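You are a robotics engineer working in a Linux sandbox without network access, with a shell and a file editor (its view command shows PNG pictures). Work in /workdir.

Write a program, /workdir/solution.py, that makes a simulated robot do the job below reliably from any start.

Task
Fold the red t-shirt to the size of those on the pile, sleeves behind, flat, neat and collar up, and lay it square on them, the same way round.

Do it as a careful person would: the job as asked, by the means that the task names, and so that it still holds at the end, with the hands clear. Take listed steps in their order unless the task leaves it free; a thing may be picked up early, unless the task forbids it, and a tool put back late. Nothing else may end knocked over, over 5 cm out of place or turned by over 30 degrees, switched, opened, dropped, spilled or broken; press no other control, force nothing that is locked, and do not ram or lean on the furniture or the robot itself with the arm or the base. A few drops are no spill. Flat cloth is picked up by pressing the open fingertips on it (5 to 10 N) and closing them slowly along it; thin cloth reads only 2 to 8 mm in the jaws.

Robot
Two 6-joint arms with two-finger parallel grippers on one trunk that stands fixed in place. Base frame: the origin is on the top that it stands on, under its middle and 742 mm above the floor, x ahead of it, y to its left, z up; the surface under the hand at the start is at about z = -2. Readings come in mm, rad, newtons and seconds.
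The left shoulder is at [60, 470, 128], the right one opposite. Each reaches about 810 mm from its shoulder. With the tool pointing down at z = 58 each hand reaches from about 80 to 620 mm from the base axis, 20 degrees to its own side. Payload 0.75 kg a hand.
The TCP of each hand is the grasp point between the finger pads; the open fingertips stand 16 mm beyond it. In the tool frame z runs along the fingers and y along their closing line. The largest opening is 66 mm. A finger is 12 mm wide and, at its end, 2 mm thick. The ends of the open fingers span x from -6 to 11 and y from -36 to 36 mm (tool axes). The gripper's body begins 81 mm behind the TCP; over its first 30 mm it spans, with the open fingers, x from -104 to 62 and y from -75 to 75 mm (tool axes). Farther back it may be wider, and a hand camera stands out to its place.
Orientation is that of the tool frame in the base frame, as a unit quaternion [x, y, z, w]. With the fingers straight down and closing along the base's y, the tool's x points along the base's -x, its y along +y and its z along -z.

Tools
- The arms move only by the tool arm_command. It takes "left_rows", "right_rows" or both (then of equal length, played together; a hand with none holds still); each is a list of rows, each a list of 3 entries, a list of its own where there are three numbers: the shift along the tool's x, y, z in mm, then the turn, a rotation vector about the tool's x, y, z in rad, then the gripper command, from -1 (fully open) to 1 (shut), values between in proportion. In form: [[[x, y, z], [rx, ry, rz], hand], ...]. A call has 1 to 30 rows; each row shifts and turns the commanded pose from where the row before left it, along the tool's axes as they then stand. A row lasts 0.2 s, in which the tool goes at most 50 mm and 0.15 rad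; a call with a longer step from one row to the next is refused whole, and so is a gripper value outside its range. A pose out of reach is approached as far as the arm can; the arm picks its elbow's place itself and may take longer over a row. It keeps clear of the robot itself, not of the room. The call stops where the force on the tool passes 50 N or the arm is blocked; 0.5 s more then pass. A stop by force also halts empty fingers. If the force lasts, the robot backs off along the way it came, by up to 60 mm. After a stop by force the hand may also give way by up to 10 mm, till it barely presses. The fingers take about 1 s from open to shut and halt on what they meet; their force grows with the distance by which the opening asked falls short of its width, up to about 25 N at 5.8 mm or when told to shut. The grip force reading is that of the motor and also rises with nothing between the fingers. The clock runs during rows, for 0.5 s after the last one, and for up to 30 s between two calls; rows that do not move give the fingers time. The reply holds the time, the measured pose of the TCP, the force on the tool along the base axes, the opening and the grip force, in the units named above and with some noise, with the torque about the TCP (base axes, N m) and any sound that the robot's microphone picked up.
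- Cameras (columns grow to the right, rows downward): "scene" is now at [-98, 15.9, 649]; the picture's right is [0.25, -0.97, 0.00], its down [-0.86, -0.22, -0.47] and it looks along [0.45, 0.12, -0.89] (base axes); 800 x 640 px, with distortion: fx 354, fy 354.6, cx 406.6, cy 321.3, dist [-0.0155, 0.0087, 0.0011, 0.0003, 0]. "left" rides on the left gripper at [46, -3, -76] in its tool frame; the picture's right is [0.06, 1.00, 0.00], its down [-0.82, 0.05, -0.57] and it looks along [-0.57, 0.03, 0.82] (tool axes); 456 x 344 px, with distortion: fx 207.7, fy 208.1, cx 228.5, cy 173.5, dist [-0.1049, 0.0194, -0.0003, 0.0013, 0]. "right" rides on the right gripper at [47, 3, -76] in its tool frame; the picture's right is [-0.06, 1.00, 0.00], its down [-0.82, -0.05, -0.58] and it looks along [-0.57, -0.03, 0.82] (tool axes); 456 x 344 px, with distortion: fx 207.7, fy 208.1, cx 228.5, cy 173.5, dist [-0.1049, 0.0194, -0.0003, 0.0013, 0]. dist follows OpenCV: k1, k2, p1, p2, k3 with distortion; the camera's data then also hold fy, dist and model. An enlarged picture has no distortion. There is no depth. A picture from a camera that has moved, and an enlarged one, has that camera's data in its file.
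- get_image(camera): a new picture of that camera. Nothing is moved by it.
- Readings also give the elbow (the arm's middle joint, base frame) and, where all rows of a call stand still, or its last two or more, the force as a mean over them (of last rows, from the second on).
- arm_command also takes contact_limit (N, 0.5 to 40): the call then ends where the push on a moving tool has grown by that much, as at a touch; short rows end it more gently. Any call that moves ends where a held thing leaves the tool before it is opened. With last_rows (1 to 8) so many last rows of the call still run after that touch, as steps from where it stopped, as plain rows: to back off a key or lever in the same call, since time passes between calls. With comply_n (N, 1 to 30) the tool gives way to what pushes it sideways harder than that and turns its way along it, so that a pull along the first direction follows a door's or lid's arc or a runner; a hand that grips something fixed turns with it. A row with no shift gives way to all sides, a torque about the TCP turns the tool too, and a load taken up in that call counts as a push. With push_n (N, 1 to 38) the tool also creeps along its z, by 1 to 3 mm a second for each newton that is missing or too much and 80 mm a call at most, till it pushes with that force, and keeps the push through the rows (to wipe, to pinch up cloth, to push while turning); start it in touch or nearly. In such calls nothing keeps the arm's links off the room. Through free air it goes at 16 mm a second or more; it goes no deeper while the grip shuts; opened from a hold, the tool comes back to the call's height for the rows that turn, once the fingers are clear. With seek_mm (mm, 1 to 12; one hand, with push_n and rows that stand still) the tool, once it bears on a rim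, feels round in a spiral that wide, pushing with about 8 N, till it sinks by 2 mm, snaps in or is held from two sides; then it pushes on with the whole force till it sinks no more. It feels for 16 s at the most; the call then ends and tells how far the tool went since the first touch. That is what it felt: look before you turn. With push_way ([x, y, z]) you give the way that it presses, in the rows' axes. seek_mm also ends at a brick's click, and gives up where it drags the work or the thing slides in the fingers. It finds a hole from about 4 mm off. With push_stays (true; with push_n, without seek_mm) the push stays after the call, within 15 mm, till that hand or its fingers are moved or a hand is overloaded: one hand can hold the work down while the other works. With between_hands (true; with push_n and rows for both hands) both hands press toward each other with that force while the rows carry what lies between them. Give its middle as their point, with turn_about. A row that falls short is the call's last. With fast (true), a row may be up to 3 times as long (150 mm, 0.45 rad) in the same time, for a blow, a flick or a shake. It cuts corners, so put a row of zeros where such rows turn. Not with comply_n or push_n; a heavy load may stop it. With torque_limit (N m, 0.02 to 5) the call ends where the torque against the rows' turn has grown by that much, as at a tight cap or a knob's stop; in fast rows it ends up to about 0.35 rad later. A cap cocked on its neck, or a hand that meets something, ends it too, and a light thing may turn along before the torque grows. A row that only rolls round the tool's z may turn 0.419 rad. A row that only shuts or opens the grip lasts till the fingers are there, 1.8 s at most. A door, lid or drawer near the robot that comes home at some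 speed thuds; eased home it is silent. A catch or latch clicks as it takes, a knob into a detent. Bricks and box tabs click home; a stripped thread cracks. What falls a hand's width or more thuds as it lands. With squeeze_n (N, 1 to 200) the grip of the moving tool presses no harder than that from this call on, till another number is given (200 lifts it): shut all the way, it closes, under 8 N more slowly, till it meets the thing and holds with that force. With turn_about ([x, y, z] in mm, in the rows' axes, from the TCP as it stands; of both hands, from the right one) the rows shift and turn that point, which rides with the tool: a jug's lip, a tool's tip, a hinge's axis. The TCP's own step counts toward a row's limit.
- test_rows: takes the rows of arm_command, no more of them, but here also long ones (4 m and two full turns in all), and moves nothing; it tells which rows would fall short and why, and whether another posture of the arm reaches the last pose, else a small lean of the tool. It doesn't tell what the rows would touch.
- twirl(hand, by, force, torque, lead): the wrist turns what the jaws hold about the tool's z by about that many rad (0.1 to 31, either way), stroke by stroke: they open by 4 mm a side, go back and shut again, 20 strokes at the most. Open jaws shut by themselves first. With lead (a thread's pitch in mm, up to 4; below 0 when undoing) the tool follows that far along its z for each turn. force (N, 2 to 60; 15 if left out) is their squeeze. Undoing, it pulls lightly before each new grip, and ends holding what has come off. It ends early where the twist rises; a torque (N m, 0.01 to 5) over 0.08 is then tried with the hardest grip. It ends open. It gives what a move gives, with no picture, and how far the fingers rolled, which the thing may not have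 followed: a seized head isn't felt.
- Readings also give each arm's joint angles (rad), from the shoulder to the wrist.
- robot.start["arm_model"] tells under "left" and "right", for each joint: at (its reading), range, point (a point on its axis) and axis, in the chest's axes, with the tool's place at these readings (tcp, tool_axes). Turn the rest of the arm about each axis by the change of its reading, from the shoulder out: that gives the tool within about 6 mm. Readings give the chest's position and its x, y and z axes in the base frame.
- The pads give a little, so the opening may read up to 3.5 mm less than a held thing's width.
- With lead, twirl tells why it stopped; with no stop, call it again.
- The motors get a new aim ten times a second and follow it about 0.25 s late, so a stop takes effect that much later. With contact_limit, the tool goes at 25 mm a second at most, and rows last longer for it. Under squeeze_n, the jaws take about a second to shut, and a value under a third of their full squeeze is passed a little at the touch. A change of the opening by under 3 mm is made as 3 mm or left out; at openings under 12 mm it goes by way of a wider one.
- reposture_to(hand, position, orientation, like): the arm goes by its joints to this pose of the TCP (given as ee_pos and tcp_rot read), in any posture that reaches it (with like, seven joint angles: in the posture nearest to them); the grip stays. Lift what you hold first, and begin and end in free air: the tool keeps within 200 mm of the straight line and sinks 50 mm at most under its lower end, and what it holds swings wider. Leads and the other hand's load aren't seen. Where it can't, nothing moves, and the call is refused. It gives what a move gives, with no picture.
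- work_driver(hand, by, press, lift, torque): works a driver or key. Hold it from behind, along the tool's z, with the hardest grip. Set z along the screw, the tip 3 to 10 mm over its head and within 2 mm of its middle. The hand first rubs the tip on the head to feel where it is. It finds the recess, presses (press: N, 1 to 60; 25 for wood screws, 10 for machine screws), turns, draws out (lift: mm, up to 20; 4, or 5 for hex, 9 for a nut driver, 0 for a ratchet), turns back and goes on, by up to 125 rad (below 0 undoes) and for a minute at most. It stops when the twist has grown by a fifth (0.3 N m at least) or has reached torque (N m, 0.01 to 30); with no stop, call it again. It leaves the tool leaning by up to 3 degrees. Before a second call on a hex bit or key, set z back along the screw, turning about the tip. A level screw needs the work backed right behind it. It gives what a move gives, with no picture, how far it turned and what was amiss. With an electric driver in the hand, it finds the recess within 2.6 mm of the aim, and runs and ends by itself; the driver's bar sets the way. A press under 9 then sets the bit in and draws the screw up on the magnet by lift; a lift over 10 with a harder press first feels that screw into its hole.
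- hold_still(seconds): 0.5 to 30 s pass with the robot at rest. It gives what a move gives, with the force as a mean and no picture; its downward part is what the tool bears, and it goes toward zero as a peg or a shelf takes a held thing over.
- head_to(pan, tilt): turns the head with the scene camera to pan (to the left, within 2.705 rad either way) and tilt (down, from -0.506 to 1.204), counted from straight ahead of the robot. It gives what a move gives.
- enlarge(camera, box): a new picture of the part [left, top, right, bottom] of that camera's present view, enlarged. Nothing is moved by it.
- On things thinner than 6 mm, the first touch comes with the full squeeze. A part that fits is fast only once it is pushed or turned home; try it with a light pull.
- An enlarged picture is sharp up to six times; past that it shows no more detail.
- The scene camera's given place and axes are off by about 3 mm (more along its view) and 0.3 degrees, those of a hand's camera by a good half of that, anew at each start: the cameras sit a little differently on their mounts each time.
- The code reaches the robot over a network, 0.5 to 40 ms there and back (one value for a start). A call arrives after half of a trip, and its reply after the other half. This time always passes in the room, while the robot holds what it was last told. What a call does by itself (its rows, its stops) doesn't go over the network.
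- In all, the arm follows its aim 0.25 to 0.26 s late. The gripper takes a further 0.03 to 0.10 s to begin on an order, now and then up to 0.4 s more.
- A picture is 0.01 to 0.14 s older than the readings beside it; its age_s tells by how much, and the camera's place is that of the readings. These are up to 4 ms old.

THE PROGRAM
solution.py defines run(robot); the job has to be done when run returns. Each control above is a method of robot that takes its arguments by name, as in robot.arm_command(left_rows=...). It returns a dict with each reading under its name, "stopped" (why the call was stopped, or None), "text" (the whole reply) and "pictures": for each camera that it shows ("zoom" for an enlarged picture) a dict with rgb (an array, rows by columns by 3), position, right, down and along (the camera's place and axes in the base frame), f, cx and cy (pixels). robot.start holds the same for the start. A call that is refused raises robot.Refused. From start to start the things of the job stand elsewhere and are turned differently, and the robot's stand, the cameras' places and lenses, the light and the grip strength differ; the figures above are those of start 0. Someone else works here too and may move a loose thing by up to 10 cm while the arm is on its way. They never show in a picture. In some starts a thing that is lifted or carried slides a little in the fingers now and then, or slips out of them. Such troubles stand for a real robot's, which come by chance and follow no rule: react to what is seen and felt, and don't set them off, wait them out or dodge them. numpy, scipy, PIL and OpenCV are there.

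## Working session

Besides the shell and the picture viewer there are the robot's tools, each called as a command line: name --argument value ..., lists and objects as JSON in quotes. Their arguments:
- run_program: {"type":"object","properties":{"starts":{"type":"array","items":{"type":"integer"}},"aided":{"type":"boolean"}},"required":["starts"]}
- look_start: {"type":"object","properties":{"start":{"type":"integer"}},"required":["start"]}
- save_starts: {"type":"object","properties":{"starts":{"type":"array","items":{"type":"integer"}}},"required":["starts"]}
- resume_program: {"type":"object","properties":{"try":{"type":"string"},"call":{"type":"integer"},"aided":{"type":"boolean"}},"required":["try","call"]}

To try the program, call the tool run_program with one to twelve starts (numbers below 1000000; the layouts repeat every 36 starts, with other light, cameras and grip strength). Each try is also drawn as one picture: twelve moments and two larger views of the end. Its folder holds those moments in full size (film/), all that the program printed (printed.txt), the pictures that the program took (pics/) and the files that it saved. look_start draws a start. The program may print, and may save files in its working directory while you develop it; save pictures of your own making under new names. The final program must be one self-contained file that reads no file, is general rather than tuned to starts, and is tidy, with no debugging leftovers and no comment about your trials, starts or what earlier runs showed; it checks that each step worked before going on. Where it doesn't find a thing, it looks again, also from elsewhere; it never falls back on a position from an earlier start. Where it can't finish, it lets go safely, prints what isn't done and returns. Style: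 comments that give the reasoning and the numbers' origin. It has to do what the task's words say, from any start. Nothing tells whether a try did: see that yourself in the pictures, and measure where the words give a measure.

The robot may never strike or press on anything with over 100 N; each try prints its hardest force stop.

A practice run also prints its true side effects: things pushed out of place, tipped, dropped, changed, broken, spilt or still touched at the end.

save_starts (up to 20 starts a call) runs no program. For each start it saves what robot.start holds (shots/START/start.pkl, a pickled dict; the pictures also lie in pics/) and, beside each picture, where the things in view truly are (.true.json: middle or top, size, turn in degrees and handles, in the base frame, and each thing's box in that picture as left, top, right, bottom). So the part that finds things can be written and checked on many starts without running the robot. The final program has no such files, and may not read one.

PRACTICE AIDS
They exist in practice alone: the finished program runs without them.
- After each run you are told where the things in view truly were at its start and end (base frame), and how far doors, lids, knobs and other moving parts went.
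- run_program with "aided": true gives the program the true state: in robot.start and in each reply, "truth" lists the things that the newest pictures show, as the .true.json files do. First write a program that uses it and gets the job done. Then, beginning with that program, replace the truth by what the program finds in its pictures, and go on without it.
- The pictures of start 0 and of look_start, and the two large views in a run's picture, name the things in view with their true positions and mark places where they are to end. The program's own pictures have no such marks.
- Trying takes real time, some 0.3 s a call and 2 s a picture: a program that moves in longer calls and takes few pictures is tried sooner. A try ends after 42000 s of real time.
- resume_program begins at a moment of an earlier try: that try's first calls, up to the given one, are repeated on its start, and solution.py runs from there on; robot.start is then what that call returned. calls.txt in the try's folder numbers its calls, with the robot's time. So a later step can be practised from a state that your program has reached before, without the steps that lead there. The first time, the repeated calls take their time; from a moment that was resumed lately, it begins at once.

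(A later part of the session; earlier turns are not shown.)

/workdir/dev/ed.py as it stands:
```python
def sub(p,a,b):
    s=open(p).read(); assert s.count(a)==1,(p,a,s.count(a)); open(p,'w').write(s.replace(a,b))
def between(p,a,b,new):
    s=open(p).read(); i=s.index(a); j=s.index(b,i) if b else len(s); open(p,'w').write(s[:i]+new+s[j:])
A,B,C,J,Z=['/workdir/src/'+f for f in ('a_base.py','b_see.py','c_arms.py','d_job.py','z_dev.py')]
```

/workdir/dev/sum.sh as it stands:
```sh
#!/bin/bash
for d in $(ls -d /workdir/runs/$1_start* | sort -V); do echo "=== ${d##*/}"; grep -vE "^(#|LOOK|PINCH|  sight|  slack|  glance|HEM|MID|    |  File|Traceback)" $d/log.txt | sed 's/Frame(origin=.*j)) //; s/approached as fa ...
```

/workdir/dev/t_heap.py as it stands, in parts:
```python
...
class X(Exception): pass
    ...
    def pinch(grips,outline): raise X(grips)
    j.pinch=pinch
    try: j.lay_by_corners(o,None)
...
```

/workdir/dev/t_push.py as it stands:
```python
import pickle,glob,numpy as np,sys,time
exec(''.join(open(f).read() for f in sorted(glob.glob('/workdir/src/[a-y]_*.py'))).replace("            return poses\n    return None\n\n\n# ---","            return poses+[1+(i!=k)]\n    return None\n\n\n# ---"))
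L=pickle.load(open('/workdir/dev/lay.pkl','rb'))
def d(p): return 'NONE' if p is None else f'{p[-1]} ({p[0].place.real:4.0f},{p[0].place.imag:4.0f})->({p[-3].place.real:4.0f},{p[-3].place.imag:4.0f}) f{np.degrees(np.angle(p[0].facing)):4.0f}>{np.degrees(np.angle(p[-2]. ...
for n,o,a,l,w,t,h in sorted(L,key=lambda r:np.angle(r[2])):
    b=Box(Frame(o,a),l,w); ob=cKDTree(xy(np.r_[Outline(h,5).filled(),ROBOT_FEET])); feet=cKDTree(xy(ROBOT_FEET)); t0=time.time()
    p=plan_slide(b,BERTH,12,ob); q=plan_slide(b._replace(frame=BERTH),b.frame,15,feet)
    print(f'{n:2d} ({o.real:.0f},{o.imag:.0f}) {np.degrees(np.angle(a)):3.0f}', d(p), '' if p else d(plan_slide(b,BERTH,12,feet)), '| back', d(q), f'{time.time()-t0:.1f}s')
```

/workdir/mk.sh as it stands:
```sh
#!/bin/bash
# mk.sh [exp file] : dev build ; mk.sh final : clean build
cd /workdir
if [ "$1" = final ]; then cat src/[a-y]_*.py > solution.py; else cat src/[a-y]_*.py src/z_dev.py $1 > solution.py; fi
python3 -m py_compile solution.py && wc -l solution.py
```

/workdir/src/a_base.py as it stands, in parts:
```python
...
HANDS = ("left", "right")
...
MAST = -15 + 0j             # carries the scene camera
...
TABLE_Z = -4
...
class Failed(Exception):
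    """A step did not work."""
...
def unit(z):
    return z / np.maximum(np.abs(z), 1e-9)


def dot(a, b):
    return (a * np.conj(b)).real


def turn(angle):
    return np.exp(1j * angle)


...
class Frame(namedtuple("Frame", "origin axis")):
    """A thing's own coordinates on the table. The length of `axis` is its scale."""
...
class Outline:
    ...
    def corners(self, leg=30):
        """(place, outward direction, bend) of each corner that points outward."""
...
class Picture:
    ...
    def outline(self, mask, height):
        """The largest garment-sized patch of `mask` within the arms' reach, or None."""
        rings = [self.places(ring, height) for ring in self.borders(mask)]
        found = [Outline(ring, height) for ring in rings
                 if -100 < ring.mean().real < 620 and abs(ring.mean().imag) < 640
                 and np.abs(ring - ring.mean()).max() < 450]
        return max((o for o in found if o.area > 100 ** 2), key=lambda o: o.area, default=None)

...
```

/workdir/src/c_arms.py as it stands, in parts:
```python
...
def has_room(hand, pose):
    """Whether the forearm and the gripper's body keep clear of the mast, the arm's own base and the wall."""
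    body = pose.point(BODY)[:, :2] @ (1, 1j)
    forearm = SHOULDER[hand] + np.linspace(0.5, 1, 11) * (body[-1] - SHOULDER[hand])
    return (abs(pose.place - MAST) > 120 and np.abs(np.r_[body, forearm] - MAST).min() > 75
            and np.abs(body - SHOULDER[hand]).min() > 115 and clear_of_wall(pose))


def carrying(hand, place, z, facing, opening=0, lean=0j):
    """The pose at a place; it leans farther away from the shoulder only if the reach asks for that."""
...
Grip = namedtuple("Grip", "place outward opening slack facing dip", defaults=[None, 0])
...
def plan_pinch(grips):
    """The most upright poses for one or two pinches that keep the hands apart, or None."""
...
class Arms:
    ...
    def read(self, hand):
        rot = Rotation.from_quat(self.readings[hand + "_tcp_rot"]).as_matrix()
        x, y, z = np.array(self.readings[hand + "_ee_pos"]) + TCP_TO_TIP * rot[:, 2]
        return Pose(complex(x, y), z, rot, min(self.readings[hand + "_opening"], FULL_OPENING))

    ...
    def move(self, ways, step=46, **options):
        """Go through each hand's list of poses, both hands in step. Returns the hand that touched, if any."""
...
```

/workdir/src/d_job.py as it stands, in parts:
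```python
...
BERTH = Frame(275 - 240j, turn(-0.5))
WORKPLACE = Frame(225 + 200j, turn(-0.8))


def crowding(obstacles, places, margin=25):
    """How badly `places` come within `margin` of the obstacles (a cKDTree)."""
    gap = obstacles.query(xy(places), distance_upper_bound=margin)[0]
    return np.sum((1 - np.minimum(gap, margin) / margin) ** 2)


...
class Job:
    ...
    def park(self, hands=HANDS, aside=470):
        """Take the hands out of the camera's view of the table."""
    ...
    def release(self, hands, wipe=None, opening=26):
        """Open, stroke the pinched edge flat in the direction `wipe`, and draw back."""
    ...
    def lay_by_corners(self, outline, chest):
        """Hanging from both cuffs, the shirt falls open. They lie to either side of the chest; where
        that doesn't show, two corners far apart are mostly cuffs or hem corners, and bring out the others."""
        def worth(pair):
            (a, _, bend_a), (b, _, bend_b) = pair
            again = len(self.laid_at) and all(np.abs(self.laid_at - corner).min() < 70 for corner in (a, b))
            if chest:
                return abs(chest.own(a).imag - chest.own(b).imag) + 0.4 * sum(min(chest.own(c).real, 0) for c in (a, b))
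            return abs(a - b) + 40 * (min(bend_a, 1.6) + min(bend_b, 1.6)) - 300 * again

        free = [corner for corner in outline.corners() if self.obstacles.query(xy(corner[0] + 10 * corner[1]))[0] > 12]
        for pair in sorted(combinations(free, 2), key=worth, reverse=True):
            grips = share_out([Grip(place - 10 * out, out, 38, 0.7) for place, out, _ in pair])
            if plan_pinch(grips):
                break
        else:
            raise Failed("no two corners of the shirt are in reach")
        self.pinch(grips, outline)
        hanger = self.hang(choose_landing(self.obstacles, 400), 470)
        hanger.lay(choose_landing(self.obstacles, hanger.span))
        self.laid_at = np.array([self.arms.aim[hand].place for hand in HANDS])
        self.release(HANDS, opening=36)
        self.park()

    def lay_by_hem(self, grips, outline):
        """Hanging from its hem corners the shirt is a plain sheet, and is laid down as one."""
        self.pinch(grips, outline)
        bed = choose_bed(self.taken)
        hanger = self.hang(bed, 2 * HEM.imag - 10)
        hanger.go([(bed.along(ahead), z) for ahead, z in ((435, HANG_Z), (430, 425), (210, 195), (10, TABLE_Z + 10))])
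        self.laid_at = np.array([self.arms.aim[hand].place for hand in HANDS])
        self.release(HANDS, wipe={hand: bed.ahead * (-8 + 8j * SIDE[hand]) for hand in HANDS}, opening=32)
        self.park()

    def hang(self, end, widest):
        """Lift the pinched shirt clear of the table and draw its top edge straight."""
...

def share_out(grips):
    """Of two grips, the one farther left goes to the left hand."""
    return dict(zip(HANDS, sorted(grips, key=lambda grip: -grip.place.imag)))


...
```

View /workdir/v/m.png

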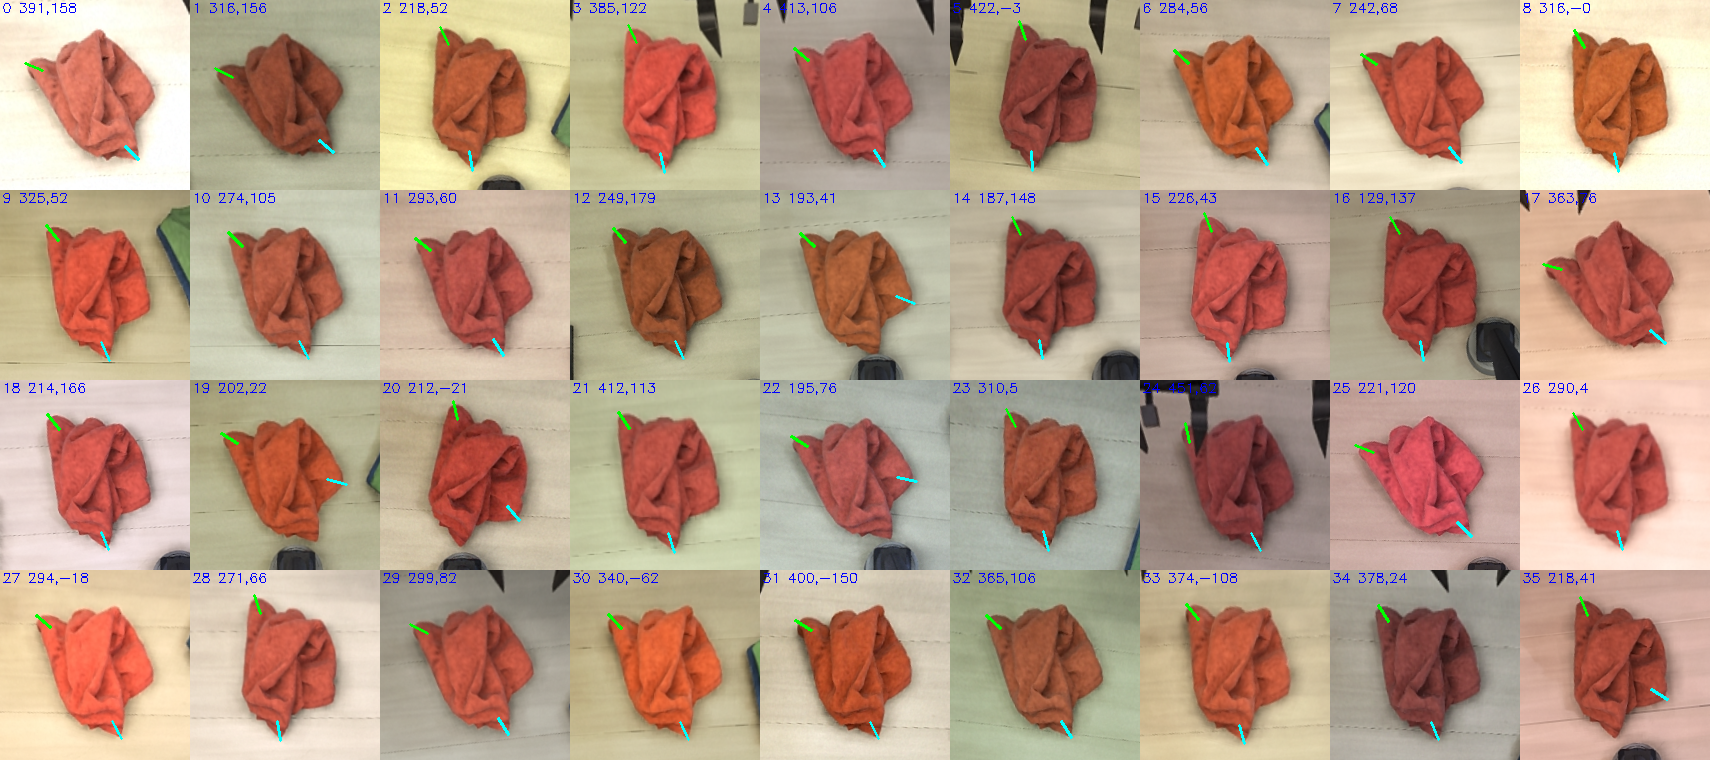

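```bash
cd /workdir && python3 - <<'E'
exec(open('dev/ed.py').read())
between(J,'        free = [corner for corner in outline.corners()','        self.pinch(grips, outline)\n        hanger = self.hang(choose_landing','''        def free(grips):
            outer_fingers = np.array([grip.place + 20 * grip.outward for grip in grips.values()])
            return not crowding(self.obstacles, outer_fingers, 12) and plan_pinch(grips)

        choices = [share_out([corner_grip(corner) for corner in pair])
                   for pair in sorted(combinations(outline.corners(), 2), key=worth, reverse=True)]
        astray = MID_TABLE - outline.points.mean()
        if not any(map(free, choices[:1])) and abs(astray) > 100:
            leading = sorted(outline.corners(), key=lambda corner: -dot(corner[0], unit(astray)) - 30 * corner[2])
            for corner, hand in product(leading, HANDS):
                if free({hand: corner_grip(corner)}):
                    return self.drag(hand, corner_grip(corner), outline, astray)
        grips = next(filter(free, choices), None)
        if grips is None:
            raise Failed("no two corners of the shirt are in reach")
''')
sub(J,'''    def lay_by_hem(self''','''    def drag(self, hand, grip, outline, by):
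        """Draw the shirt over the table by one corner."""
        self.pinch({hand: grip}, outline)
        now = self.arms.aim[hand]
        goal = now.place + by
        goal = complex(min(goal.real, 500), goal.imag)
        self.arms.move({hand: [carrying(hand, place, TABLE_Z + 30, now.facing) for place in (now.place, goal)]}, step=30)
        self.release([hand], opening=40)
        self.park([hand])

    def lay_by_hem(self''')
sub(J,'''def share_out(''','''def corner_grip(corner):
    place, outward, _ = corner
    return Grip(place - 10 * outward, outward, 38, 0.7)


def share_out(''')
sub(J,"WORKPLACE = Frame(225 + 200j, turn(-0.8))\n","WORKPLACE = Frame(225 + 200j, turn(-0.8))\nMID_TABLE = 330 + 90j\n")
sub(C,"np.abs(np.r_[body, forearm] - MAST).min() > 75","np.abs(np.r_[body, forearm] - MAST).min() > 85")
sub('dev/t_heap.py',"j.pinch=pinch","j.pinch=pinch")
E
python3 dev/t_heap.py; python3 dev/t_push.py | grep NONE; ./mk.sh exp/e6.py && python3 dev/mock.py 16 | grep -v -E "LAY|glance"
```

```text
out 25.0 z -7.9
out -25.0 z -0.1
20 (325,-407) -38 NONE 2 ( 257,-507)->( 338,-390) f  52>  52 l0.55 | back 2 ( 156,-169)->( 298,-253) f -29> -29 l0.55 1.9s
31 (337,-535) -28 NONE 2 ( 292,-645)->( 381,-421) f  62>  61 l0.55 | back 2 ( 159,-166)->( 327,-274) f -29> -28 l0.55 1.2s
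33 (430,-429)   8 NONE 2 ( 470,-545)->( 382,-356) f  98>  80 l0.55 | back 2 ( 154,-173)->( 338,-297) f -29> -10 l0.55 1.3s
30 (289,-338)  11 NONE 2 ( 301,-459)->( 258,-285) f 101>  81 l0.55 | back 2 ( 157,-169)->( 241,-219) f -29> -29 l0.55 1.0s
1347 solution.py
16 sim time 120
PUSH (340,-316)->(250,-245) f 132> 114 l0.55
PUSH (212,-46)->(320,-179) f 114>  67 l0.55
FETCH True
Traceback (most recent call last):
  File "solution.py", line 1305, in run
    try: (globals().get('experiment') or _run)(Spy(robot))
         ~~~~~~~~~~~~~~~~~~~~~~~~~~~~~~~~~~~~~^^^^^^^^^^^^
  File "solution.py", line 1319, in experiment
    job.spread()
    ~~~~~~~~~~^^
  File "solution.py", line 954, in spread
    raise Failed("the shirt would not lie flat")
Failed: the shirt would not lie flat
```

View /workdir/v/m.png

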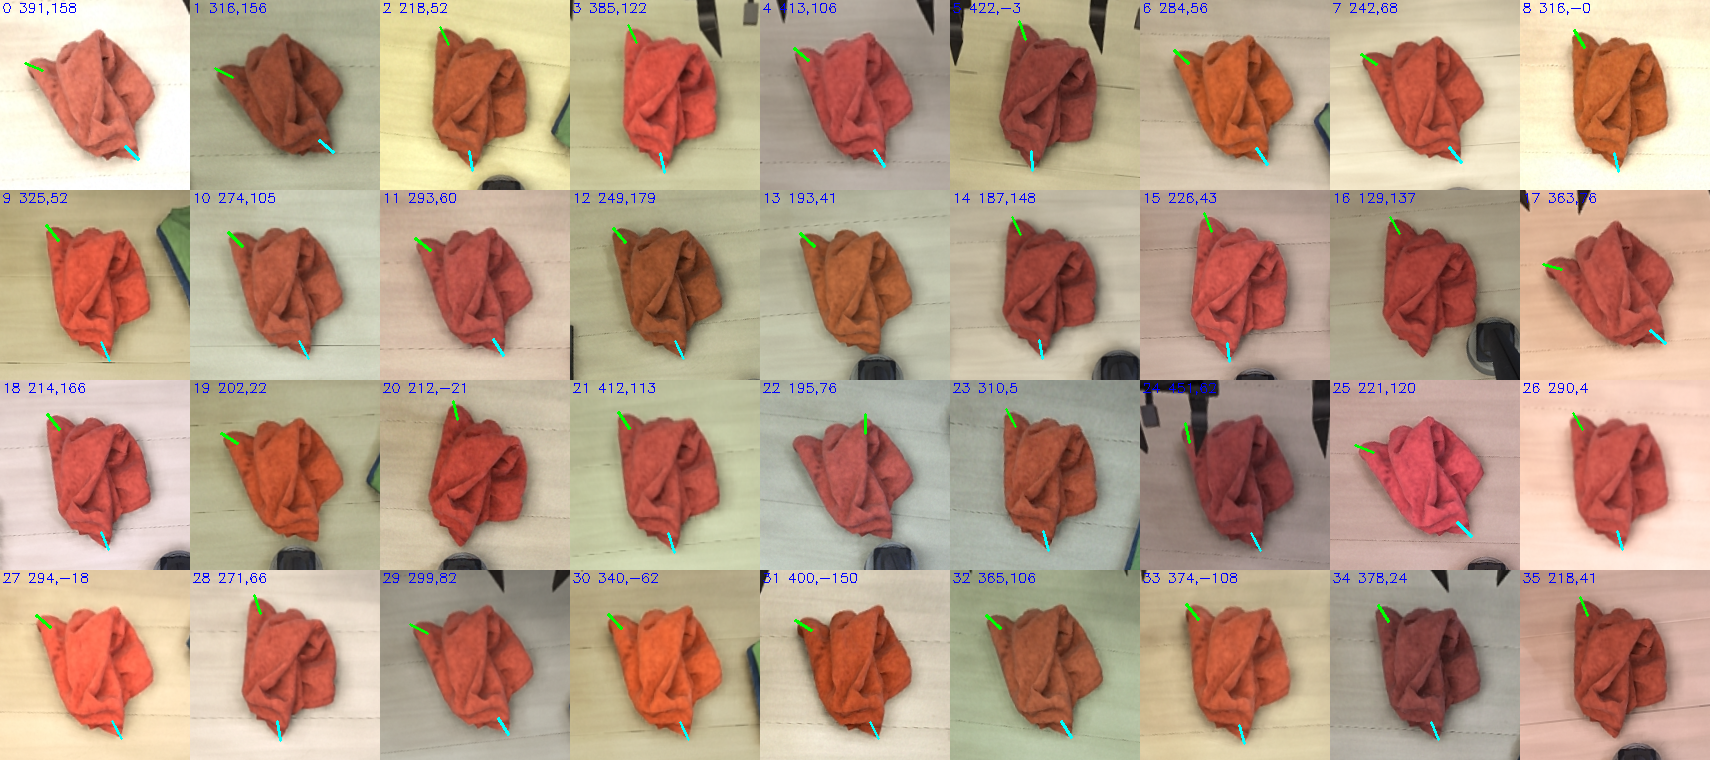

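```bash
cd /workdir && python3 - <<'E'
exec(open('dev/ed.py').read())
sub(J,"outline, astray)","outline, 110 * unit(astray))")
sub(J,'''        goal = now.place + by
        goal = complex(min(goal.real, 500), goal.imag)
        self.arms.move({hand: [carrying(hand, place, TABLE_Z + 30, now.facing) for place in (now.place, goal)]}, step=30)
''','''        self.arms.move({hand: [carrying(hand, now.place + shift, TABLE_Z + 30, now.facing) for shift in (0, by)]}, step=30)
''')
E
./mk.sh exp/e6.py
```

```text
1345 solution.py
```

run_program --starts '[0,1,3,6,8,13,16,18,20,22,24,31]' --aided true

```text
start 0: the program ran to its end; ended at 235 s after 175 calls; force stops 0; side effects: none; picture: runs/035_start0/film.png
truly, at the start (base frame, mm): red t-shirt middle [378.0, 158.0, 24.0], its own corners (two of the hem, then the upper outer ends) [[377.0, 177.0, -1.0], [336.0, 125.0, -1.0], [310.0, 92.0, 3.0], [423.0, 246.0, -1.0]], the middle of its top edge [270.0, 118.0, -1.0], 24% lying open; folded green t-shirt middle [299.0, -169.0, 28.0]; folded blue t-shirt middle [304.0, -161.0, 8.0]; blue washing tub middle [559.0, 587.0, 33.0], turned -7.0 degrees
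truly, at the end (base frame, mm): red t-shirt middle [294.0, -185.0, 54.0], its own corners (two of the hem, then the upper outer ends) [[357.0, -151.0, 42.0], [358.0, -148.0, 40.0], [322.0, -199.0, 38.0], [309.0, -164.0, 63.0]], the middle of its top edge [399.0, -147.0, 43.0], 29% lying open; blue washing tub middle [559.0, 587.0, 33.0], turned -7.0 degrees

start 1: the program ran to its end; ended at 24 s after 17 calls; force stops 0; side effects: yd pile was pushed out of place; yd pile was pushed out of place; picture: runs/035_start1/film.png
truly, at the start (base frame, mm): red t-shirt middle [306.0, 163.0, 20.0], its own corners (two of the hem, then the upper outer ends) [[304.0, 181.0, -5.0], [267.0, 126.0, -5.0], [244.0, 90.0, -1.0], [343.0, 254.0, -5.0]], the middle of its top edge [203.0, 112.0, -5.0], 24% lying open; folded green t-shirt middle [168.0, -260.0, 24.0]; folded blue t-shirt middle [176.0, -256.0, 4.0]
truly, at the end (base frame, mm): red t-shirt middle [306.0, 163.0, 20.0], its own corners (two of the hem, then the upper outer ends) [[304.0, 181.0, -5.0], [267.0, 126.0, -5.0], [244.0, 90.0, -1.0], [343.0, 254.0, -5.0]], the middle of its top edge [203.0, 112.0, -5.0], 24% lying open; folded green t-shirt middle [260.0, -265.0, 24.0]; folded blue t-shirt middle [267.0, -262.0, 4.0]; blue washing tub middle [537.0, 610.0, 29.0], turned -9.0 degrees

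start 3: the program ran to its end; ended at 169 s after 130 calls; force stops 0; side effects: yd pile was pushed out of place; yd pile was pushed out of place; picture: runs/035_start3/film.png
truly, at the start (base frame, mm): red t-shirt middle [376.0, 121.0, 22.0], its own corners (two of the hem, then the upper outer ends) [[387.0, 136.0, -3.0], [322.0, 121.0, -3.0], [281.0, 110.0, 1.0], [465.0, 162.0, -3.0]], the middle of its top edge [266.0, 154.0, -3.0], 24% lying open; folded green t-shirt middle [232.0, -246.0, 26.0]; folded blue t-shirt middle [238.0, -240.0, 6.0]
truly, at the end (base frame, mm): red t-shirt middle [284.0, 148.0, 3.0], its own corners (two of the hem, then the upper outer ends) [[441.0, 217.0, -2.0], [222.0, -7.0, -3.0], [185.0, 7.0, -3.0], [423.0, 252.0, -3.0]], the middle of its top edge [350.0, 78.0, 4.0], 48% lying open; folded green t-shirt middle [288.0, -248.0, 26.0]; folded blue t-shirt middle [295.0, -244.0, 6.0]

start 6: the program ran to its end; ended at 363 s after 254 calls; force stops 0; side effects: none; picture: runs/035_start6/film.png
truly, at the start (base frame, mm): red t-shirt middle [276.0, 62.0, 22.0], its own corners (two of the hem, then the upper outer ends) [[279.0, 81.0, -2.0], [229.0, 37.0, -2.0], [198.0, 8.0, 2.0], [336.0, 141.0, -3.0]], the middle of its top edge [163.0, 40.0, -2.0], 24% lying open; folded green t-shirt middle [182.0, -222.0, 26.0]; folded blue t-shirt middle [184.0, -214.0, 6.0]; blue washing tub middle [595.0, 509.0, 32.0], turned -12.0 degrees
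truly, at the end (base frame, mm): red t-shirt middle [126.0, -232.0, 48.0], its own corners (two of the hem, then the upper outer ends) [[233.0, -152.0, 42.0], [207.0, -193.0, 40.0], [71.0, -197.0, 35.0], [181.0, -229.0, 55.0]], the middle of its top edge [236.0, -247.0, 55.0], 27% lying open; blue washing tub middle [595.0, 509.0, 32.0], turned -12.0 degrees

start 8: the program ran to its end; ended at 234 s after 171 calls; force stops 0; side effects: none; picture: runs/035_start8/film.png
truly, at the start (base frame, mm): red t-shirt middle [311.0, 8.0, 20.0], its own corners (two of the hem, then the upper outer ends) [[321.0, 24.0, -4.0], [258.0, 3.0, -4.0], [218.0, -12.0, 0.0], [397.0, 57.0, -4.0]], the middle of its top edge [198.0, 31.0, -4.0], 24% lying open; folded green t-shirt middle [306.0, -364.0, 24.0]; folded blue t-shirt middle [309.0, -356.0, 5.0]
truly, at the end (base frame, mm): red t-shirt middle [278.0, -396.0, 50.0], its own corners (two of the hem, then the upper outer ends) [[361.0, -323.0, 44.0], [357.0, -352.0, 37.0], [271.0, -331.0, 36.0], [319.0, -402.0, 59.0]], the middle of its top edge [387.0, -377.0, 42.0], 25% lying open; folded green t-shirt middle [298.0, -378.0, 23.0]; folded blue t-shirt middle [302.0, -373.0, 4.0]; blue washing tub middle [558.0, 510.0, 30.0], turned -11.0 degrees

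start 13: the program ran to its end; ended at 263 s after 200 calls; force stops 0; side effects: none; picture: runs/035_start13/film.png
truly, at the start (base frame, mm): red t-shirt middle [193.0, 46.0, 24.0], its own corners (two of the hem, then the upper outer ends) [[199.0, 64.0, 0.0], [143.0, 27.0, 0.0], [108.0, 4.0, 4.0], [264.0, 115.0, 0.0]], the middle of its top edge [79.0, 40.0, 0.0], 24% lying open; folded green t-shirt middle [345.0, -336.0, 29.0]; folded blue t-shirt middle [352.0, -332.0, 9.0]; blue washing tub middle [468.0, 481.0, 34.0], turned -6.0 degrees
truly, at the end (base frame, mm): red t-shirt middle [269.0, -328.0, 42.0], its own corners (two of the hem, then the upper outer ends) [[246.0, -285.0, 5.0], [303.0, -309.0, 43.0], [308.0, -293.0, 39.0], [316.0, -362.0, 63.0]], the middle of its top edge [410.0, -370.0, 41.0], 30% lying open; blue washing tub middle [468.0, 481.0, 34.0], turned -6.0 degrees; folded green t-shirt middle [341.0, -340.0, 27.0]; folded blue t-shirt middle [347.0, -337.0, 8.0]

start 16: the program ran to its end; ended at 230 s after 176 calls; force stops 0; side effects: yd tee is still touched; picture: runs/035_start16/film.png
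truly, at the start (base frame, mm): red t-shirt middle [125.0, 138.0, 16.0], its own corners (two of the hem, then the upper outer ends) [[137.0, 153.0, -8.0], [72.0, 139.0, -8.0], [31.0, 129.0, -4.0], [216.0, 178.0, -8.0]], the middle of its top edge [16.0, 174.0, -8.0], 24% lying open; blue washing tub middle [411.0, 602.0, 26.0], turned -5.0 degrees; folded green t-shirt middle [272.0, -209.0, 20.0]; folded blue t-shirt middle [272.0, -201.0, 1.0]
truly, at the end (base frame, mm): red t-shirt middle [217.0, 195.0, 223.0], its own corners (two of the hem, then the upper outer ends) [[259.0, 228.0, 182.0], [228.0, 141.0, 62.0], [172.0, 177.0, 31.0], [280.0, 214.0, 248.0]], the middle of its top edge [223.0, 214.0, 157.0], 11% lying open

start 18: the program ran to its end; ended at 260 s after 192 calls; force stops 0; side effects: yd pile was pushed out of place; yd pile was pushed out of place; picture: runs/035_start18/film.png
truly, at the start (base frame, mm): red t-shirt middle [209.0, 167.0, 19.0], its own corners (two of the hem, then the upper outer ends) [[218.0, 184.0, -6.0], [157.0, 157.0, -6.0], [118.0, 140.0, -2.0], [290.0, 223.0, -6.0]], the middle of its top edge [95.0, 180.0, -5.0], 23% lying open; blue washing tub middle [428.0, 585.0, 28.0], turned -7.0 degrees; folded green t-shirt middle [96.0, -234.0, 23.0]; folded blue t-shirt middle [104.0, -231.0, 3.0]
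truly, at the end (base frame, mm): red t-shirt middle [282.0, 136.0, -1.0], its own corners (two of the hem, then the upper outer ends) [[483.0, 160.0, -5.0], [249.0, -45.0, -5.0], [174.0, 11.0, -3.0], [430.0, 261.0, -6.0]], the middle of its top edge [340.0, 67.0, -1.0], 54% lying open; blue washing tub middle [428.0, 585.0, 28.0], turned -7.0 degrees; folded green t-shirt middle [263.0, -250.0, 23.0]; folded blue t-shirt middle [270.0, -247.0, 3.0]

start 20: the program ran to its end; ended at 276 s after 194 calls; force stops 0; side effects: none; picture: runs/035_start20/film.png
truly, at the start (base frame, mm): red t-shirt middle [213.0, -23.0, 20.0], its own corners (two of the hem, then the upper outer ends) [[227.0, -10.0, -5.0], [160.0, -13.0, -4.0], [118.0, -16.0, 0.0], [309.0, 2.0, -5.0]], the middle of its top edge [111.0, 30.0, -4.0], 24% lying open; folded green t-shirt middle [326.0, -415.0, 24.0]; folded blue t-shirt middle [335.0, -414.0, 4.0]; blue washing tub middle [516.0, 401.0, 29.0], turned -14.0 degrees
truly, at the end (base frame, mm): red t-shirt middle [312.0, -376.0, 44.0], its own corners (two of the hem, then the upper outer ends) [[423.0, -434.0, 37.0], [393.0, -441.0, 36.0], [323.0, -315.0, 31.0], [351.0, -392.0, 50.0]], the middle of its top edge [368.0, -463.0, 50.0], 26% lying open; folded green t-shirt middle [336.0, -405.0, 22.0]; folded blue t-shirt middle [329.0, -422.0, 4.0]; blue washing tub middle [516.0, 401.0, 29.0], turned -14.0 degrees

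start 22: the program ran to its end; ended at 311 s after 215 calls; force stops 0; side effects: none; picture: runs/035_start22/film.png
truly, at the start (base frame, mm): red t-shirt middle [191.0, 75.0, 18.0], its own corners (two of the hem, then the upper outer ends) [[192.0, 94.0, -7.0], [146.0, 46.0, -7.0], [118.0, 15.0, -3.0], [244.0, 158.0, -7.0]], the middle of its top edge [81.0, 44.0, -7.0], 24% lying open; blue washing tub middle [522.0, 472.0, 27.0], turned -16.0 degrees; folded green t-shirt middle [264.0, -243.0, 22.0]; folded blue t-shirt middle [267.0, -235.0, 2.0]
truly, at the end (base frame, mm): red t-shirt middle [233.0, -246.0, 46.0], its own corners (two of the hem, then the upper outer ends) [[301.0, -203.0, 35.0], [236.0, -239.0, 47.0], [271.0, -234.0, 33.0], [267.0, -273.0, 61.0]], the middle of its top edge [335.0, -183.0, 34.0], 26% lying open; blue washing tub middle [522.0, 472.0, 27.0], turned -16.0 degrees; folded green t-shirt middle [260.0, -245.0, 21.0]; folded blue t-shirt middle [260.0, -238.0, 2.0]

start 24: the program ran to its end; ended at 197 s after 156 calls; force stops 0; side effects: yd pile was pushed out of place; yd pile was pushed out of place; picture: runs/035_start24/film.png
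truly, at the start (base frame, mm): red t-shirt middle [449.0, 64.0, 24.0], its own corners (two of the hem, then the upper outer ends) [[455.0, 82.0, 0.0], [399.0, 45.0, 0.0], [365.0, 21.0, 4.0], [519.0, 134.0, 0.0]], the middle of its top edge [335.0, 57.0, 0.0], 24% lying open; folded green t-shirt middle [392.0, -374.0, 29.0]; folded blue t-shirt middle [400.0, -372.0, 9.0]
truly, at the end (base frame, mm): red t-shirt middle [279.0, 147.0, 7.0], its own corners (two of the hem, then the upper outer ends) [[447.0, 172.0, 3.0], [230.0, -30.0, 0.0], [161.0, -4.0, 0.0], [364.0, 254.0, 0.0]], the middle of its top edge [357.0, 88.0, 5.0], 48% lying open; folded green t-shirt middle [281.0, -248.0, 29.0]; folded blue t-shirt middle [288.0, -246.0, 9.0]

start 31: the program ran to its end; ended at 238 s after 193 calls; force stops 0; side effects: none; picture: runs/035_start31/film.png
truly, at the start (base frame, mm): red t-shirt middle [393.0, -136.0, 20.0], its own corners (two of the hem, then the upper outer ends) [[398.0, -118.0, -4.0], [344.0, -158.0, -4.0], [311.0, -184.0, 0.0], [459.0, -63.0, -4.0]], the middle of its top edge [279.0, -149.0, -4.0], 24% lying open; folded green t-shirt middle [344.0, -530.0, 24.0]; folded blue t-shirt middle [352.0, -527.0, 5.0]
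truly, at the end (base frame, mm): red t-shirt middle [360.0, 72.0, 1.0], its own corners (two of the hem, then the upper outer ends) [[190.0, 244.0, 19.0], [134.0, -49.0, 3.0], [434.0, -151.0, -4.0], [479.0, 265.0, 13.0]], the middle of its top edge [550.0, 67.0, 3.0], 84% lying open; folded green t-shirt middle [344.0, -530.0, 24.0]; folded blue t-shirt middle [352.0, -527.0, 5.0]
```

```bash
cd /workdir; bash dev/sum.sh 035 190 | grep -v -E "^(FLAT False|PILE|FETCH True)" | sed "s/'//g"
```

```text
=== 035_start0
PUSH (328,-44)->(374,-198) f -78>-119 l0.45
FLAT True 1.01 len 449 free 259 (266,2) [(-223,146)8, (-222,-146)3, (74,-177)-1, (99,224)3, (196,-9)0]
FLAT True 1.01 len 449 free 259 (266,1) [(-223,146)8, (-222,-146)3, (74,-177)-1, (99,224)3, (196,-9)0]
LAY hang hem-neck -95 -57 neck 372 z 65.0 78.0 86.0
LAY A2 hem-neck -93 -59 neck 352 z -1.0 2.0 0.0
LAY A3 hem-neck -61 -38 neck 301 z 1.0 4.0 0.0
LAY A4 hem-neck -36 -31 neck 209 z 8.0 4.0 7.0
LAY B hem-neck -26 -9 neck 204 z 3.0 0.0 5.0
LAY C hem-neck -53 -35 neck 185 z 1.0 0.0 0.0
LAY D hem-neck -14 -13 neck 189 z 0.0 0.0 2.0
LAY E hem-neck -17 -9 neck 190 z 0.0 0.0 3.0
LAY A hem-neck -18 -18 neck 188 z 0.0 0.0 5.0
HALF (-21,8) 1 (62,1) [(193,143)0, (186,-161)0, (136,-193)-1, (129,147)10, (209,-13)5] collar (225,-1) hem-sh -6
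TOP (282,-251) -26 237x192 [(green, [290.0, -248.0, 26.0]), (blue , [298.0, -245.0, 7.0])]
END [(70,22)42, (71,24)39, (31,-19)38, (20,17)64, (112,21)43]
PUSH (281,-377)->(365,-237) f  63> 102 l0.55
TOP (299,-186) 10 237x188 []
=== 035_start1
PUSH (29,-249)->(168,-248) f -19> -23 l0.55
PUSH (227,-381)->(261,-331) f  62>  67 l0.45
<run_path>.Failed: right hand out of reach, : row 22 (row 22: the arm would meet the robots body; short by 15
=== 035_start3
PUSH (102,-208)->(202,-193) f  -6> -23 l0.55
FLAT True 1.01 len 445 free 256 (264,3) [(-226,149)4, (-229,-149)7, (88,-157)-3, (96,161)-3, (193,-6)-2]
FLAT True 1.01 len 445 free 256 (264,3) [(-226,149)4, (-229,-149)7, (88,-157)-3, (96,160)-3, (193,-6)-2]
LAY hang hem-neck -61 -47 neck 352 z 59.0 58.0 92.0
LAY A2 hem-neck -58 -25 neck 326 z 6.0 -3.0 7.0
LAY A3 hem-neck -41 -14 neck 279 z 7.0 -2.0 4.0
LAY A4 hem-neck -30 -10 neck 186 z 6.0 -3.0 1.0
LAY B hem-neck 0 33 neck 175 z 4.0 -1.0 2.0
LAY C hem-neck -37 -49 neck 172 z -2.0 -3.0 8.0
LAY D hem-neck -43 -38 neck 180 z -2.0 -3.0 -1.0
LAY E hem-neck -40 -34 neck 178 z -2.0 -3.0 3.0
LAY A hem-neck -35 -27 neck 174 z -2.0 -3.0 5.0
<run_path>.Failed: the hem did not come to lie at the shoulders
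=== 035_start6
PUSH (44,-258)->(216,-151) f  26> -29 l0.55
PUSH (357,-93)->(347,-189) f  76>  61 l0.55
Starting over: the shirt no longer lies as it was seen
Starting over: the fingers did not get hold of the cloth
FLAT True 1.00 len 444 free 249 (265,-0) [(-221,147)8, (-227,-139)11, (64,-184)-2, (87,219)-3, (194,-5)3]
FLAT True 1.00 len 444 free 250 (265,-0) [(-221,147)8, (-227,-139)11, (64,-184)-2, (87,219)-3, (194,-5)3]
LAY hang hem-neck -63 -68 neck 359 z 58.0 76.0 103.0
LAY A2 hem-neck -57 -33 neck 321 z 1.0 -2.0 10.0
LAY A3 hem-neck -22 -9 neck 275 z 0.0 4.0 11.0
LAY A4 hem-neck 7 -6 neck 186 z -2.0 6.0 8.0
LAY B hem-neck 18 5 neck 180 z -1.0 5.0 7.0
LAY C hem-neck -13 -20 neck 191 z -2.0 1.0 7.0
LAY D hem-neck 1 -1 neck 187 z -1.0 3.0 7.0
LAY E hem-neck -6 -10 neck 193 z 0.0 1.0 7.0
LAY A hem-neck -4 -5 neck 188 z -1.0 0.0 8.0
HALF (-16,-3) 1 (54,1) [(203,146)-1, (195,-156)0, (111,-241)0, (113,234)2, (206,-4)8] collar (223,1) hem-sh 10
TOP (239,-238) -36 237x191 [(green, [270.0, -246.0, 25.0]), (blue , [278.0, -244.0, 6.0])]
END [(82,33)44, (45,3)41, (-89,34)35, (10,-24)57, (59,-56)55]
PUSH (406,-294)->(259,-164) f 151>-160 l0.55
TOP (155,-233) 1 216x192 []
PUSH (322,-179)->(255,-183) f-171>-167 l0.55
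TOP (147,-234) 3 215x192 []
PUSH (311,-168)->(248,-176) f-169>-166 l0.55
TOP (144,-234) 4 215x192 []
PUSH (310,-180)->(252,-194) f-168>-168 l0.55
TOP (141,-235) 4 214x192 []
PUSH (307,-180)->(251,-194) f-169>-169 l0.55
TOP (141,-235) 4 214x192 []
PUSH (307,-181)->(251,-194) f-169>-169 l0.55
TOP (141,-235) 4 214x192 []
<run_path>.Failed: the pile is not back in its place
=== 035_start8
PUSH (318,-500)->(255,-313) f 111>  74 l0.55
PUSH (433,-335)->(344,-318) f 162> 151 l0.55
FLAT True 1.00 len 445 free 245 (264,1) [(-213,142)9, (-225,-142)8, (68,-172)-4, (79,200)-2, (197,-5)1]
FLAT True 1.00 len 446 free 245 (264,1) [(-213,142)9, (-225,-142)8, (68,-172)-4, (79,200)-2, (197,-5)1]
LAY hang hem-neck -92 -83 neck 357 z 63.0 80.0 92.0
LAY A2 hem-neck -89 -69 neck 328 z -4.0 -4.0 17.0
LAY A3 hem-neck -70 -28 neck 268 z -4.0 -4.0 17.0
LAY A4 hem-neck -8 -11 neck 183 z -4.0 -4.0 8.0
LAY B hem-neck -16 -1 neck 187 z -3.0 -2.0 5.0
LAY C hem-neck -20 -8 neck 182 z 9.0 -3.0 15.0
LAY D hem-neck -17 -7 neck 192 z 0.0 0.0 6.0
LAY E hem-neck -25 -12 neck 194 z 9.0 -1.0 5.0
LAY A hem-neck -18 -13 neck 190 z -1.0 -1.0 5.0
HALF (-19,-2) 1 (57,2) [(193,150)-1, (191,-159)-1, (98,-204)-4, (98,199)-4, (209,-3)4] collar (226,2) hem-sh 0
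TOP (269,-243) -31 224x174 [(green, [282.0, -234.0, 23.0]), (blue , [289.0, -233.0, 4.0])]
END [(80,43)43, (67,16)37, (-9,60)36, (16,-20)60, (85,-13)41]
PUSH (160,-177)->(224,-240) f -26> -14 l0.55
TOP (315,-274) -18 223x175 [(green, [325.0, -259.0, 23.0]), (blue , [331.0, -256.0, 4.0])]
PUSH (343,-151)->(269,-307) f-103> -69 l0.55
TOP (291,-400) 14 219x183 [(green, [298.0, -378.0, 23.0]), (blue , [302.0, -373.0, 4.0])]
=== 035_start13
PUSH (318,-457)->(332,-346) f  76>  72 l0.55
PUSH (477,-335)->(353,-301) f 162> 151 l0.45
FLAT True 1.00 len 439 free 250 (263,-4) [(-212,153)8, (-208,-136)10, (89,-143)0, (90,176)1, (204,-1)1]
FLAT True 1.00 len 439 free 250 (263,-4) [(-211,153)8, (-208,-136)10, (89,-143)0, (90,176)1, (204,-1)1]
LAY hang hem-neck -67 -87 neck 376 z 76.0 79.0 99.0
LAY A2 hem-neck -67 -59 neck 342 z 0.0 3.0 1.0
LAY A3 hem-neck -56 -44 neck 304 z 7.0 9.0 1.0
LAY A4 hem-neck -43 -36 neck 215 z 3.0 10.0 1.0
LAY B hem-neck -10 -9 neck 202 z 2.0 10.0 5.0
LAY C hem-neck -31 -31 neck 210 z 1.0 10.0 1.0
LAY D hem-neck -22 -23 neck 211 z 2.0 7.0 3.0
LAY E hem-neck -38 -32 neck 220 z 2.0 0.0 4.0
LAY A hem-neck -30 -23 neck 214 z 2.0 0.0 2.0
HALF (-10,-2) 1 (60,-6) [(197,159)2, (197,-155)0, (150,-173)2, (120,165)1, (224,-6)2] collar (233,-6) hem-sh -12
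TOP (233,-222) -34 253x184 [(green, [282.0, -235.0, 27.0]), (blue , [289.0, -233.0, 8.0])]
END [(-111,25)22, (-41,25)43, (-41,41)39, (-12,-21)66, (77,3)41]
PUSH (151,-179)->(253,-257) f -30> -14 l0.55
TOP (314,-274) -22 260x185 [(green, [369.0, -279.0, 27.0]), (blue , [375.0, -275.0, 8.0])]
PUSH (396,-161)->(357,-263) f-108>-104 l0.55
TOP (285,-332) -24 263x184 [(green, [341.0, -340.0, 27.0]), (blue , [347.0, -337.0, 8.0])]
=== 035_start16
PUSH (339,-318)->(249,-247) f 132> 114 l0.55
PUSH (218,-57)->(324,-193) f 114>  67 l0.55
FLAT True 0.99 len 449 free 260 (270,-3) [(-226,156)-4, (-224,-140)-8, (99,-133)-8, (84,178)-8, (195,-7)-8]
FLAT True 0.99 len 449 free 260 (270,-3) [(-226,156)-4, (-224,-140)-8, (99,-133)-8, (84,178)-8, (195,-7)-8]
LAY hang hem-neck -46 -66 neck 354 z 52.0 78.0 99.0
LAY A2 hem-neck -34 -35 neck 318 z -8.0 -8.0 -5.0
LAY A3 hem-neck 0 -15 neck 282 z -8.0 1.0 -3.0
LAY A4 hem-neck 6 -16 neck 195 z -8.0 2.0 -3.0
LAY B hem-neck 25 2 neck 180 z -8.0 2.0 -3.0
LAY C hem-neck 4 -17 neck 195 z -8.0 2.0 -2.0
LAY D hem-neck 8 -13 neck 192 z -8.0 2.0 -2.0
LAY E hem-neck -6 -21 neck 204 z -8.0 1.0 -4.0
LAY A hem-neck -3 -17 neck 199 z -8.0 1.0 -2.0
HALF (-10,5) 1 (52,-5) [(208,143)-8, (189,-173)1, (122,-155)-2, (124,157)-6, (209,-8)-2] collar (221,-5) hem-sh 15
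<run_path>.Failed: the cloth slipped out of the fingers
=== 035_start18
PUSH (-45,-217)->(168,-236) f -22> -29 l0.55
Starting over: stopped in row 3 (left hand): the held thing left the tool; the commanded pose is now the measured one
FLAT True 1.00 len 444 free 260 (279,4) [(-237,141)15, (-244,-145)3, (82,-158)-6, (111,174)18, (180,-9)-5]
FLAT True 1.00 len 444 free 260 (279,4) [(-237,141)15, (-244,-145)3, (82,-158)-6, (111,174)18, (180,-9)-5]
LAY hang hem-neck -22 -51 neck 346 z 43.0 53.0 109.0
LAY A2 hem-neck 6 -16 neck 307 z -5.0 1.0 0.0
LAY A3 hem-neck 18 15 neck 274 z -5.0 -5.0 0.0
LAY A4 hem-neck 26 15 neck 187 z -5.0 -5.0 0.0
LAY B hem-neck 54 39 neck 163 z -5.0 -5.0 -1.0
LAY C hem-neck 32 -0 neck 185 z -5.0 2.0 -1.0
LAY D hem-neck 38 20 neck 175 z -5.0 -5.0 0.0
LAY E hem-neck 15 -4 neck 191 z -5.0 -5.0 0.0
LAY A hem-neck 34 17 neck 176 z -5.0 -5.0 -1.0
HALF (-10,4) -1 (33,3) [(215,158)-5, (205,-153)-5, (113,-170)-3, (105,187)-6, (185,-11)-1] collar (202,-3) hem-sh 48
<run_path>.Failed: the hem did not come to lie at the shoulders
=== 035_start20
FETCH False
FLAT True 1.01 len 443 free 250 (265,-0) [(-214,145)6, (-221,-146)5, (72,-162)-5, (86,174)-5, (201,-3)-2]
PUSH (255,-511)->(337,-392) f  52>  52 l0.55
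PUSH (468,-446)->(356,-301) f 139> 151 l0.55
FLAT True 1.01 len 443 free 250 (265,-0) [(-214,145)6, (-221,-146)5, (72,-162)-5, (85,174)-5, (201,-3)-2]
LAY hang hem-neck -61 -102 neck 365 z 55.0 74.0 99.0
LAY A2 hem-neck -23 -41 neck 305 z -4.0 -4.0 12.0
LAY A3 hem-neck -6 -18 neck 264 z -3.0 -4.0 6.0
LAY A4 hem-neck 17 -4 neck 180 z 0.0 5.0 4.0
LAY B hem-neck 21 0 neck 177 z 1.0 6.0 3.0
LAY C hem-neck 16 -3 neck 180 z -1.0 6.0 5.0
LAY D hem-neck 26 7 neck 170 z -2.0 6.0 3.0
LAY E hem-neck 8 -16 neck 192 z -1.0 6.0 3.0
LAY A hem-neck 12 -10 neck 186 z -2.0 6.0 4.0
HALF (-25,5) -1 (51,-3) [(219,140)-2, (203,-166)6, (146,-193)-2, (133,161)-5, (212,-7)4] collar (220,-1) hem-sh 21
TOP (244,-233) -31 232x186 [(blue , [269.0, -268.0, 4.0]), (green, [270.0, -249.0, 22.0])]
END [(81,37)36, (65,1)36, (-71,50)33, (2,11)50, (61,-27)50]
PUSH (144,-180)->(295,-254) f -24> -27 l0.55
TOP (348,-282) -28 232x186 [(blue , [371.0, -318.0, 4.0]), (green, [374.0, -300.0, 22.0])]
PUSH (415,-186)->(372,-355) f-111>-128 l0.55
TOP (311,-384) -43 241x181 [(green, [336.0, -405.0, 22.0]), (blue , [329.0, -422.0, 4.0])]
=== 035_start22
PUSH (132,-277)->(234,-218) f  24>  11 l0.55
PUSH (461,-199)->(343,-284) f-166> 157 l0.45
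PUSH (137,-152)->(213,-160) f -14> -23 l0.55
FLAT True 1.01 len 434 free 246 (262,3) [(-230,156)-2, (-224,-151)4, (77,-164)-7, (87,156)-7, (196,0)-6]
FLAT True 1.01 len 434 free 246 (262,3) [(-230,156)-2, (-224,-151)4, (77,-164)-7, (87,156)-7, (196,0)-6]
LAY hang hem-neck -46 -66 neck 359 z 59.0 73.0 82.0
LAY A2 hem-neck -45 -49 neck 328 z -6.0 -6.0 -6.0
LAY A3 hem-neck -44 -41 neck 290 z -6.0 -6.0 -6.0
LAY A4 hem-neck -34 -30 neck 201 z -5.0 -6.0 -6.0
LAY B hem-neck -15 -13 neck 198 z -5.0 -6.0 -4.0
LAY C hem-neck -28 -23 neck 200 z -6.0 -6.0 -6.0
LAY D hem-neck -26 -18 neck 199 z -6.0 -6.0 -6.0
LAY E hem-neck -26 -23 neck 202 z -6.0 -6.0 -6.0
LAY A hem-neck -26 -18 neck 199 z -6.0 -6.0 -6.0
HALF (-18,4) 3 (57,-4) [(195,150)-6, (191,-161)-6, (124,-185)-7, (134,154)-6, (215,-14)-6] collar (226,-6) hem-sh -6
TOP (277,-212) -17 228x173 [(green, [283.0, -237.0, 21.0]), (blue , [289.0, -232.0, 2.0])]
END [(53,40)36, (-15,18)46, (19,15)33, (7,-23)61, (90,52)35]
PUSH (148,-220)->(247,-275) f -20>   2 l0.55
TOP (327,-223) 1 228x174 [(green, [338.0, -244.0, 21.0]), (blue , [342.0, -238.0, 2.0])]
PUSH (469,-222)->(337,-185) f 178>-156 l0.55
TOP (248,-230) 23 225x178 [(green, [260.0, -245.0, 21.0]), (blue , [260.0, -238.0, 2.0])]
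=== 035_start24
PUSH (478,-469)->(340,-319) f 146> 151 l0.55
FLAT True 1.00 len 434 free 248 (269,19) [(-224,140)1, (-219,-137)3, (131,-205)5, (100,192)10, (193,-5)13]
FLAT True 1.00 len 434 free 248 (269,19) [(-224,140)1, (-219,-137)3, (131,-205)5, (100,192)10, (193,-5)13]
LAY hang hem-neck -64 -89 neck 356 z 53.0 87.0 93.0
LAY A2 hem-neck -56 -63 neck 328 z 4.0 1.0 1.0
LAY A3 hem-neck -53 -36 neck 274 z 4.0 0.0 3.0
LAY A4 hem-neck -36 -33 neck 185 z 2.0 0.0 12.0
LAY B hem-neck 9 -32 neck 181 z 2.0 0.0 6.0
LAY C hem-neck 2 -15 neck 180 z 6.0 0.0 5.0
LAY D hem-neck -11 -14 neck 185 z 8.0 0.0 5.0
LAY E hem-neck -17 -22 neck 191 z 4.0 0.0 8.0
LAY A hem-neck 9 -13 neck 182 z 4.0 0.0 5.0
HALF (-22,-1) 3 (50,17) [(203,132)3, (184,-164)0, (116,-192)0, (86,135)0, (195,9)5] collar (215,17) hem-sh None
<run_path>.Failed: the hem did not come to lie at the shoulders
=== 035_start31
FETCH False
Starting over: the fingers did not get hold of the cloth
<run_path>.Failed: the shirt would not lie flat
```

```bash
cd /workdir && python3 dev/t_prof.py 035
```

```text
(no output)
```

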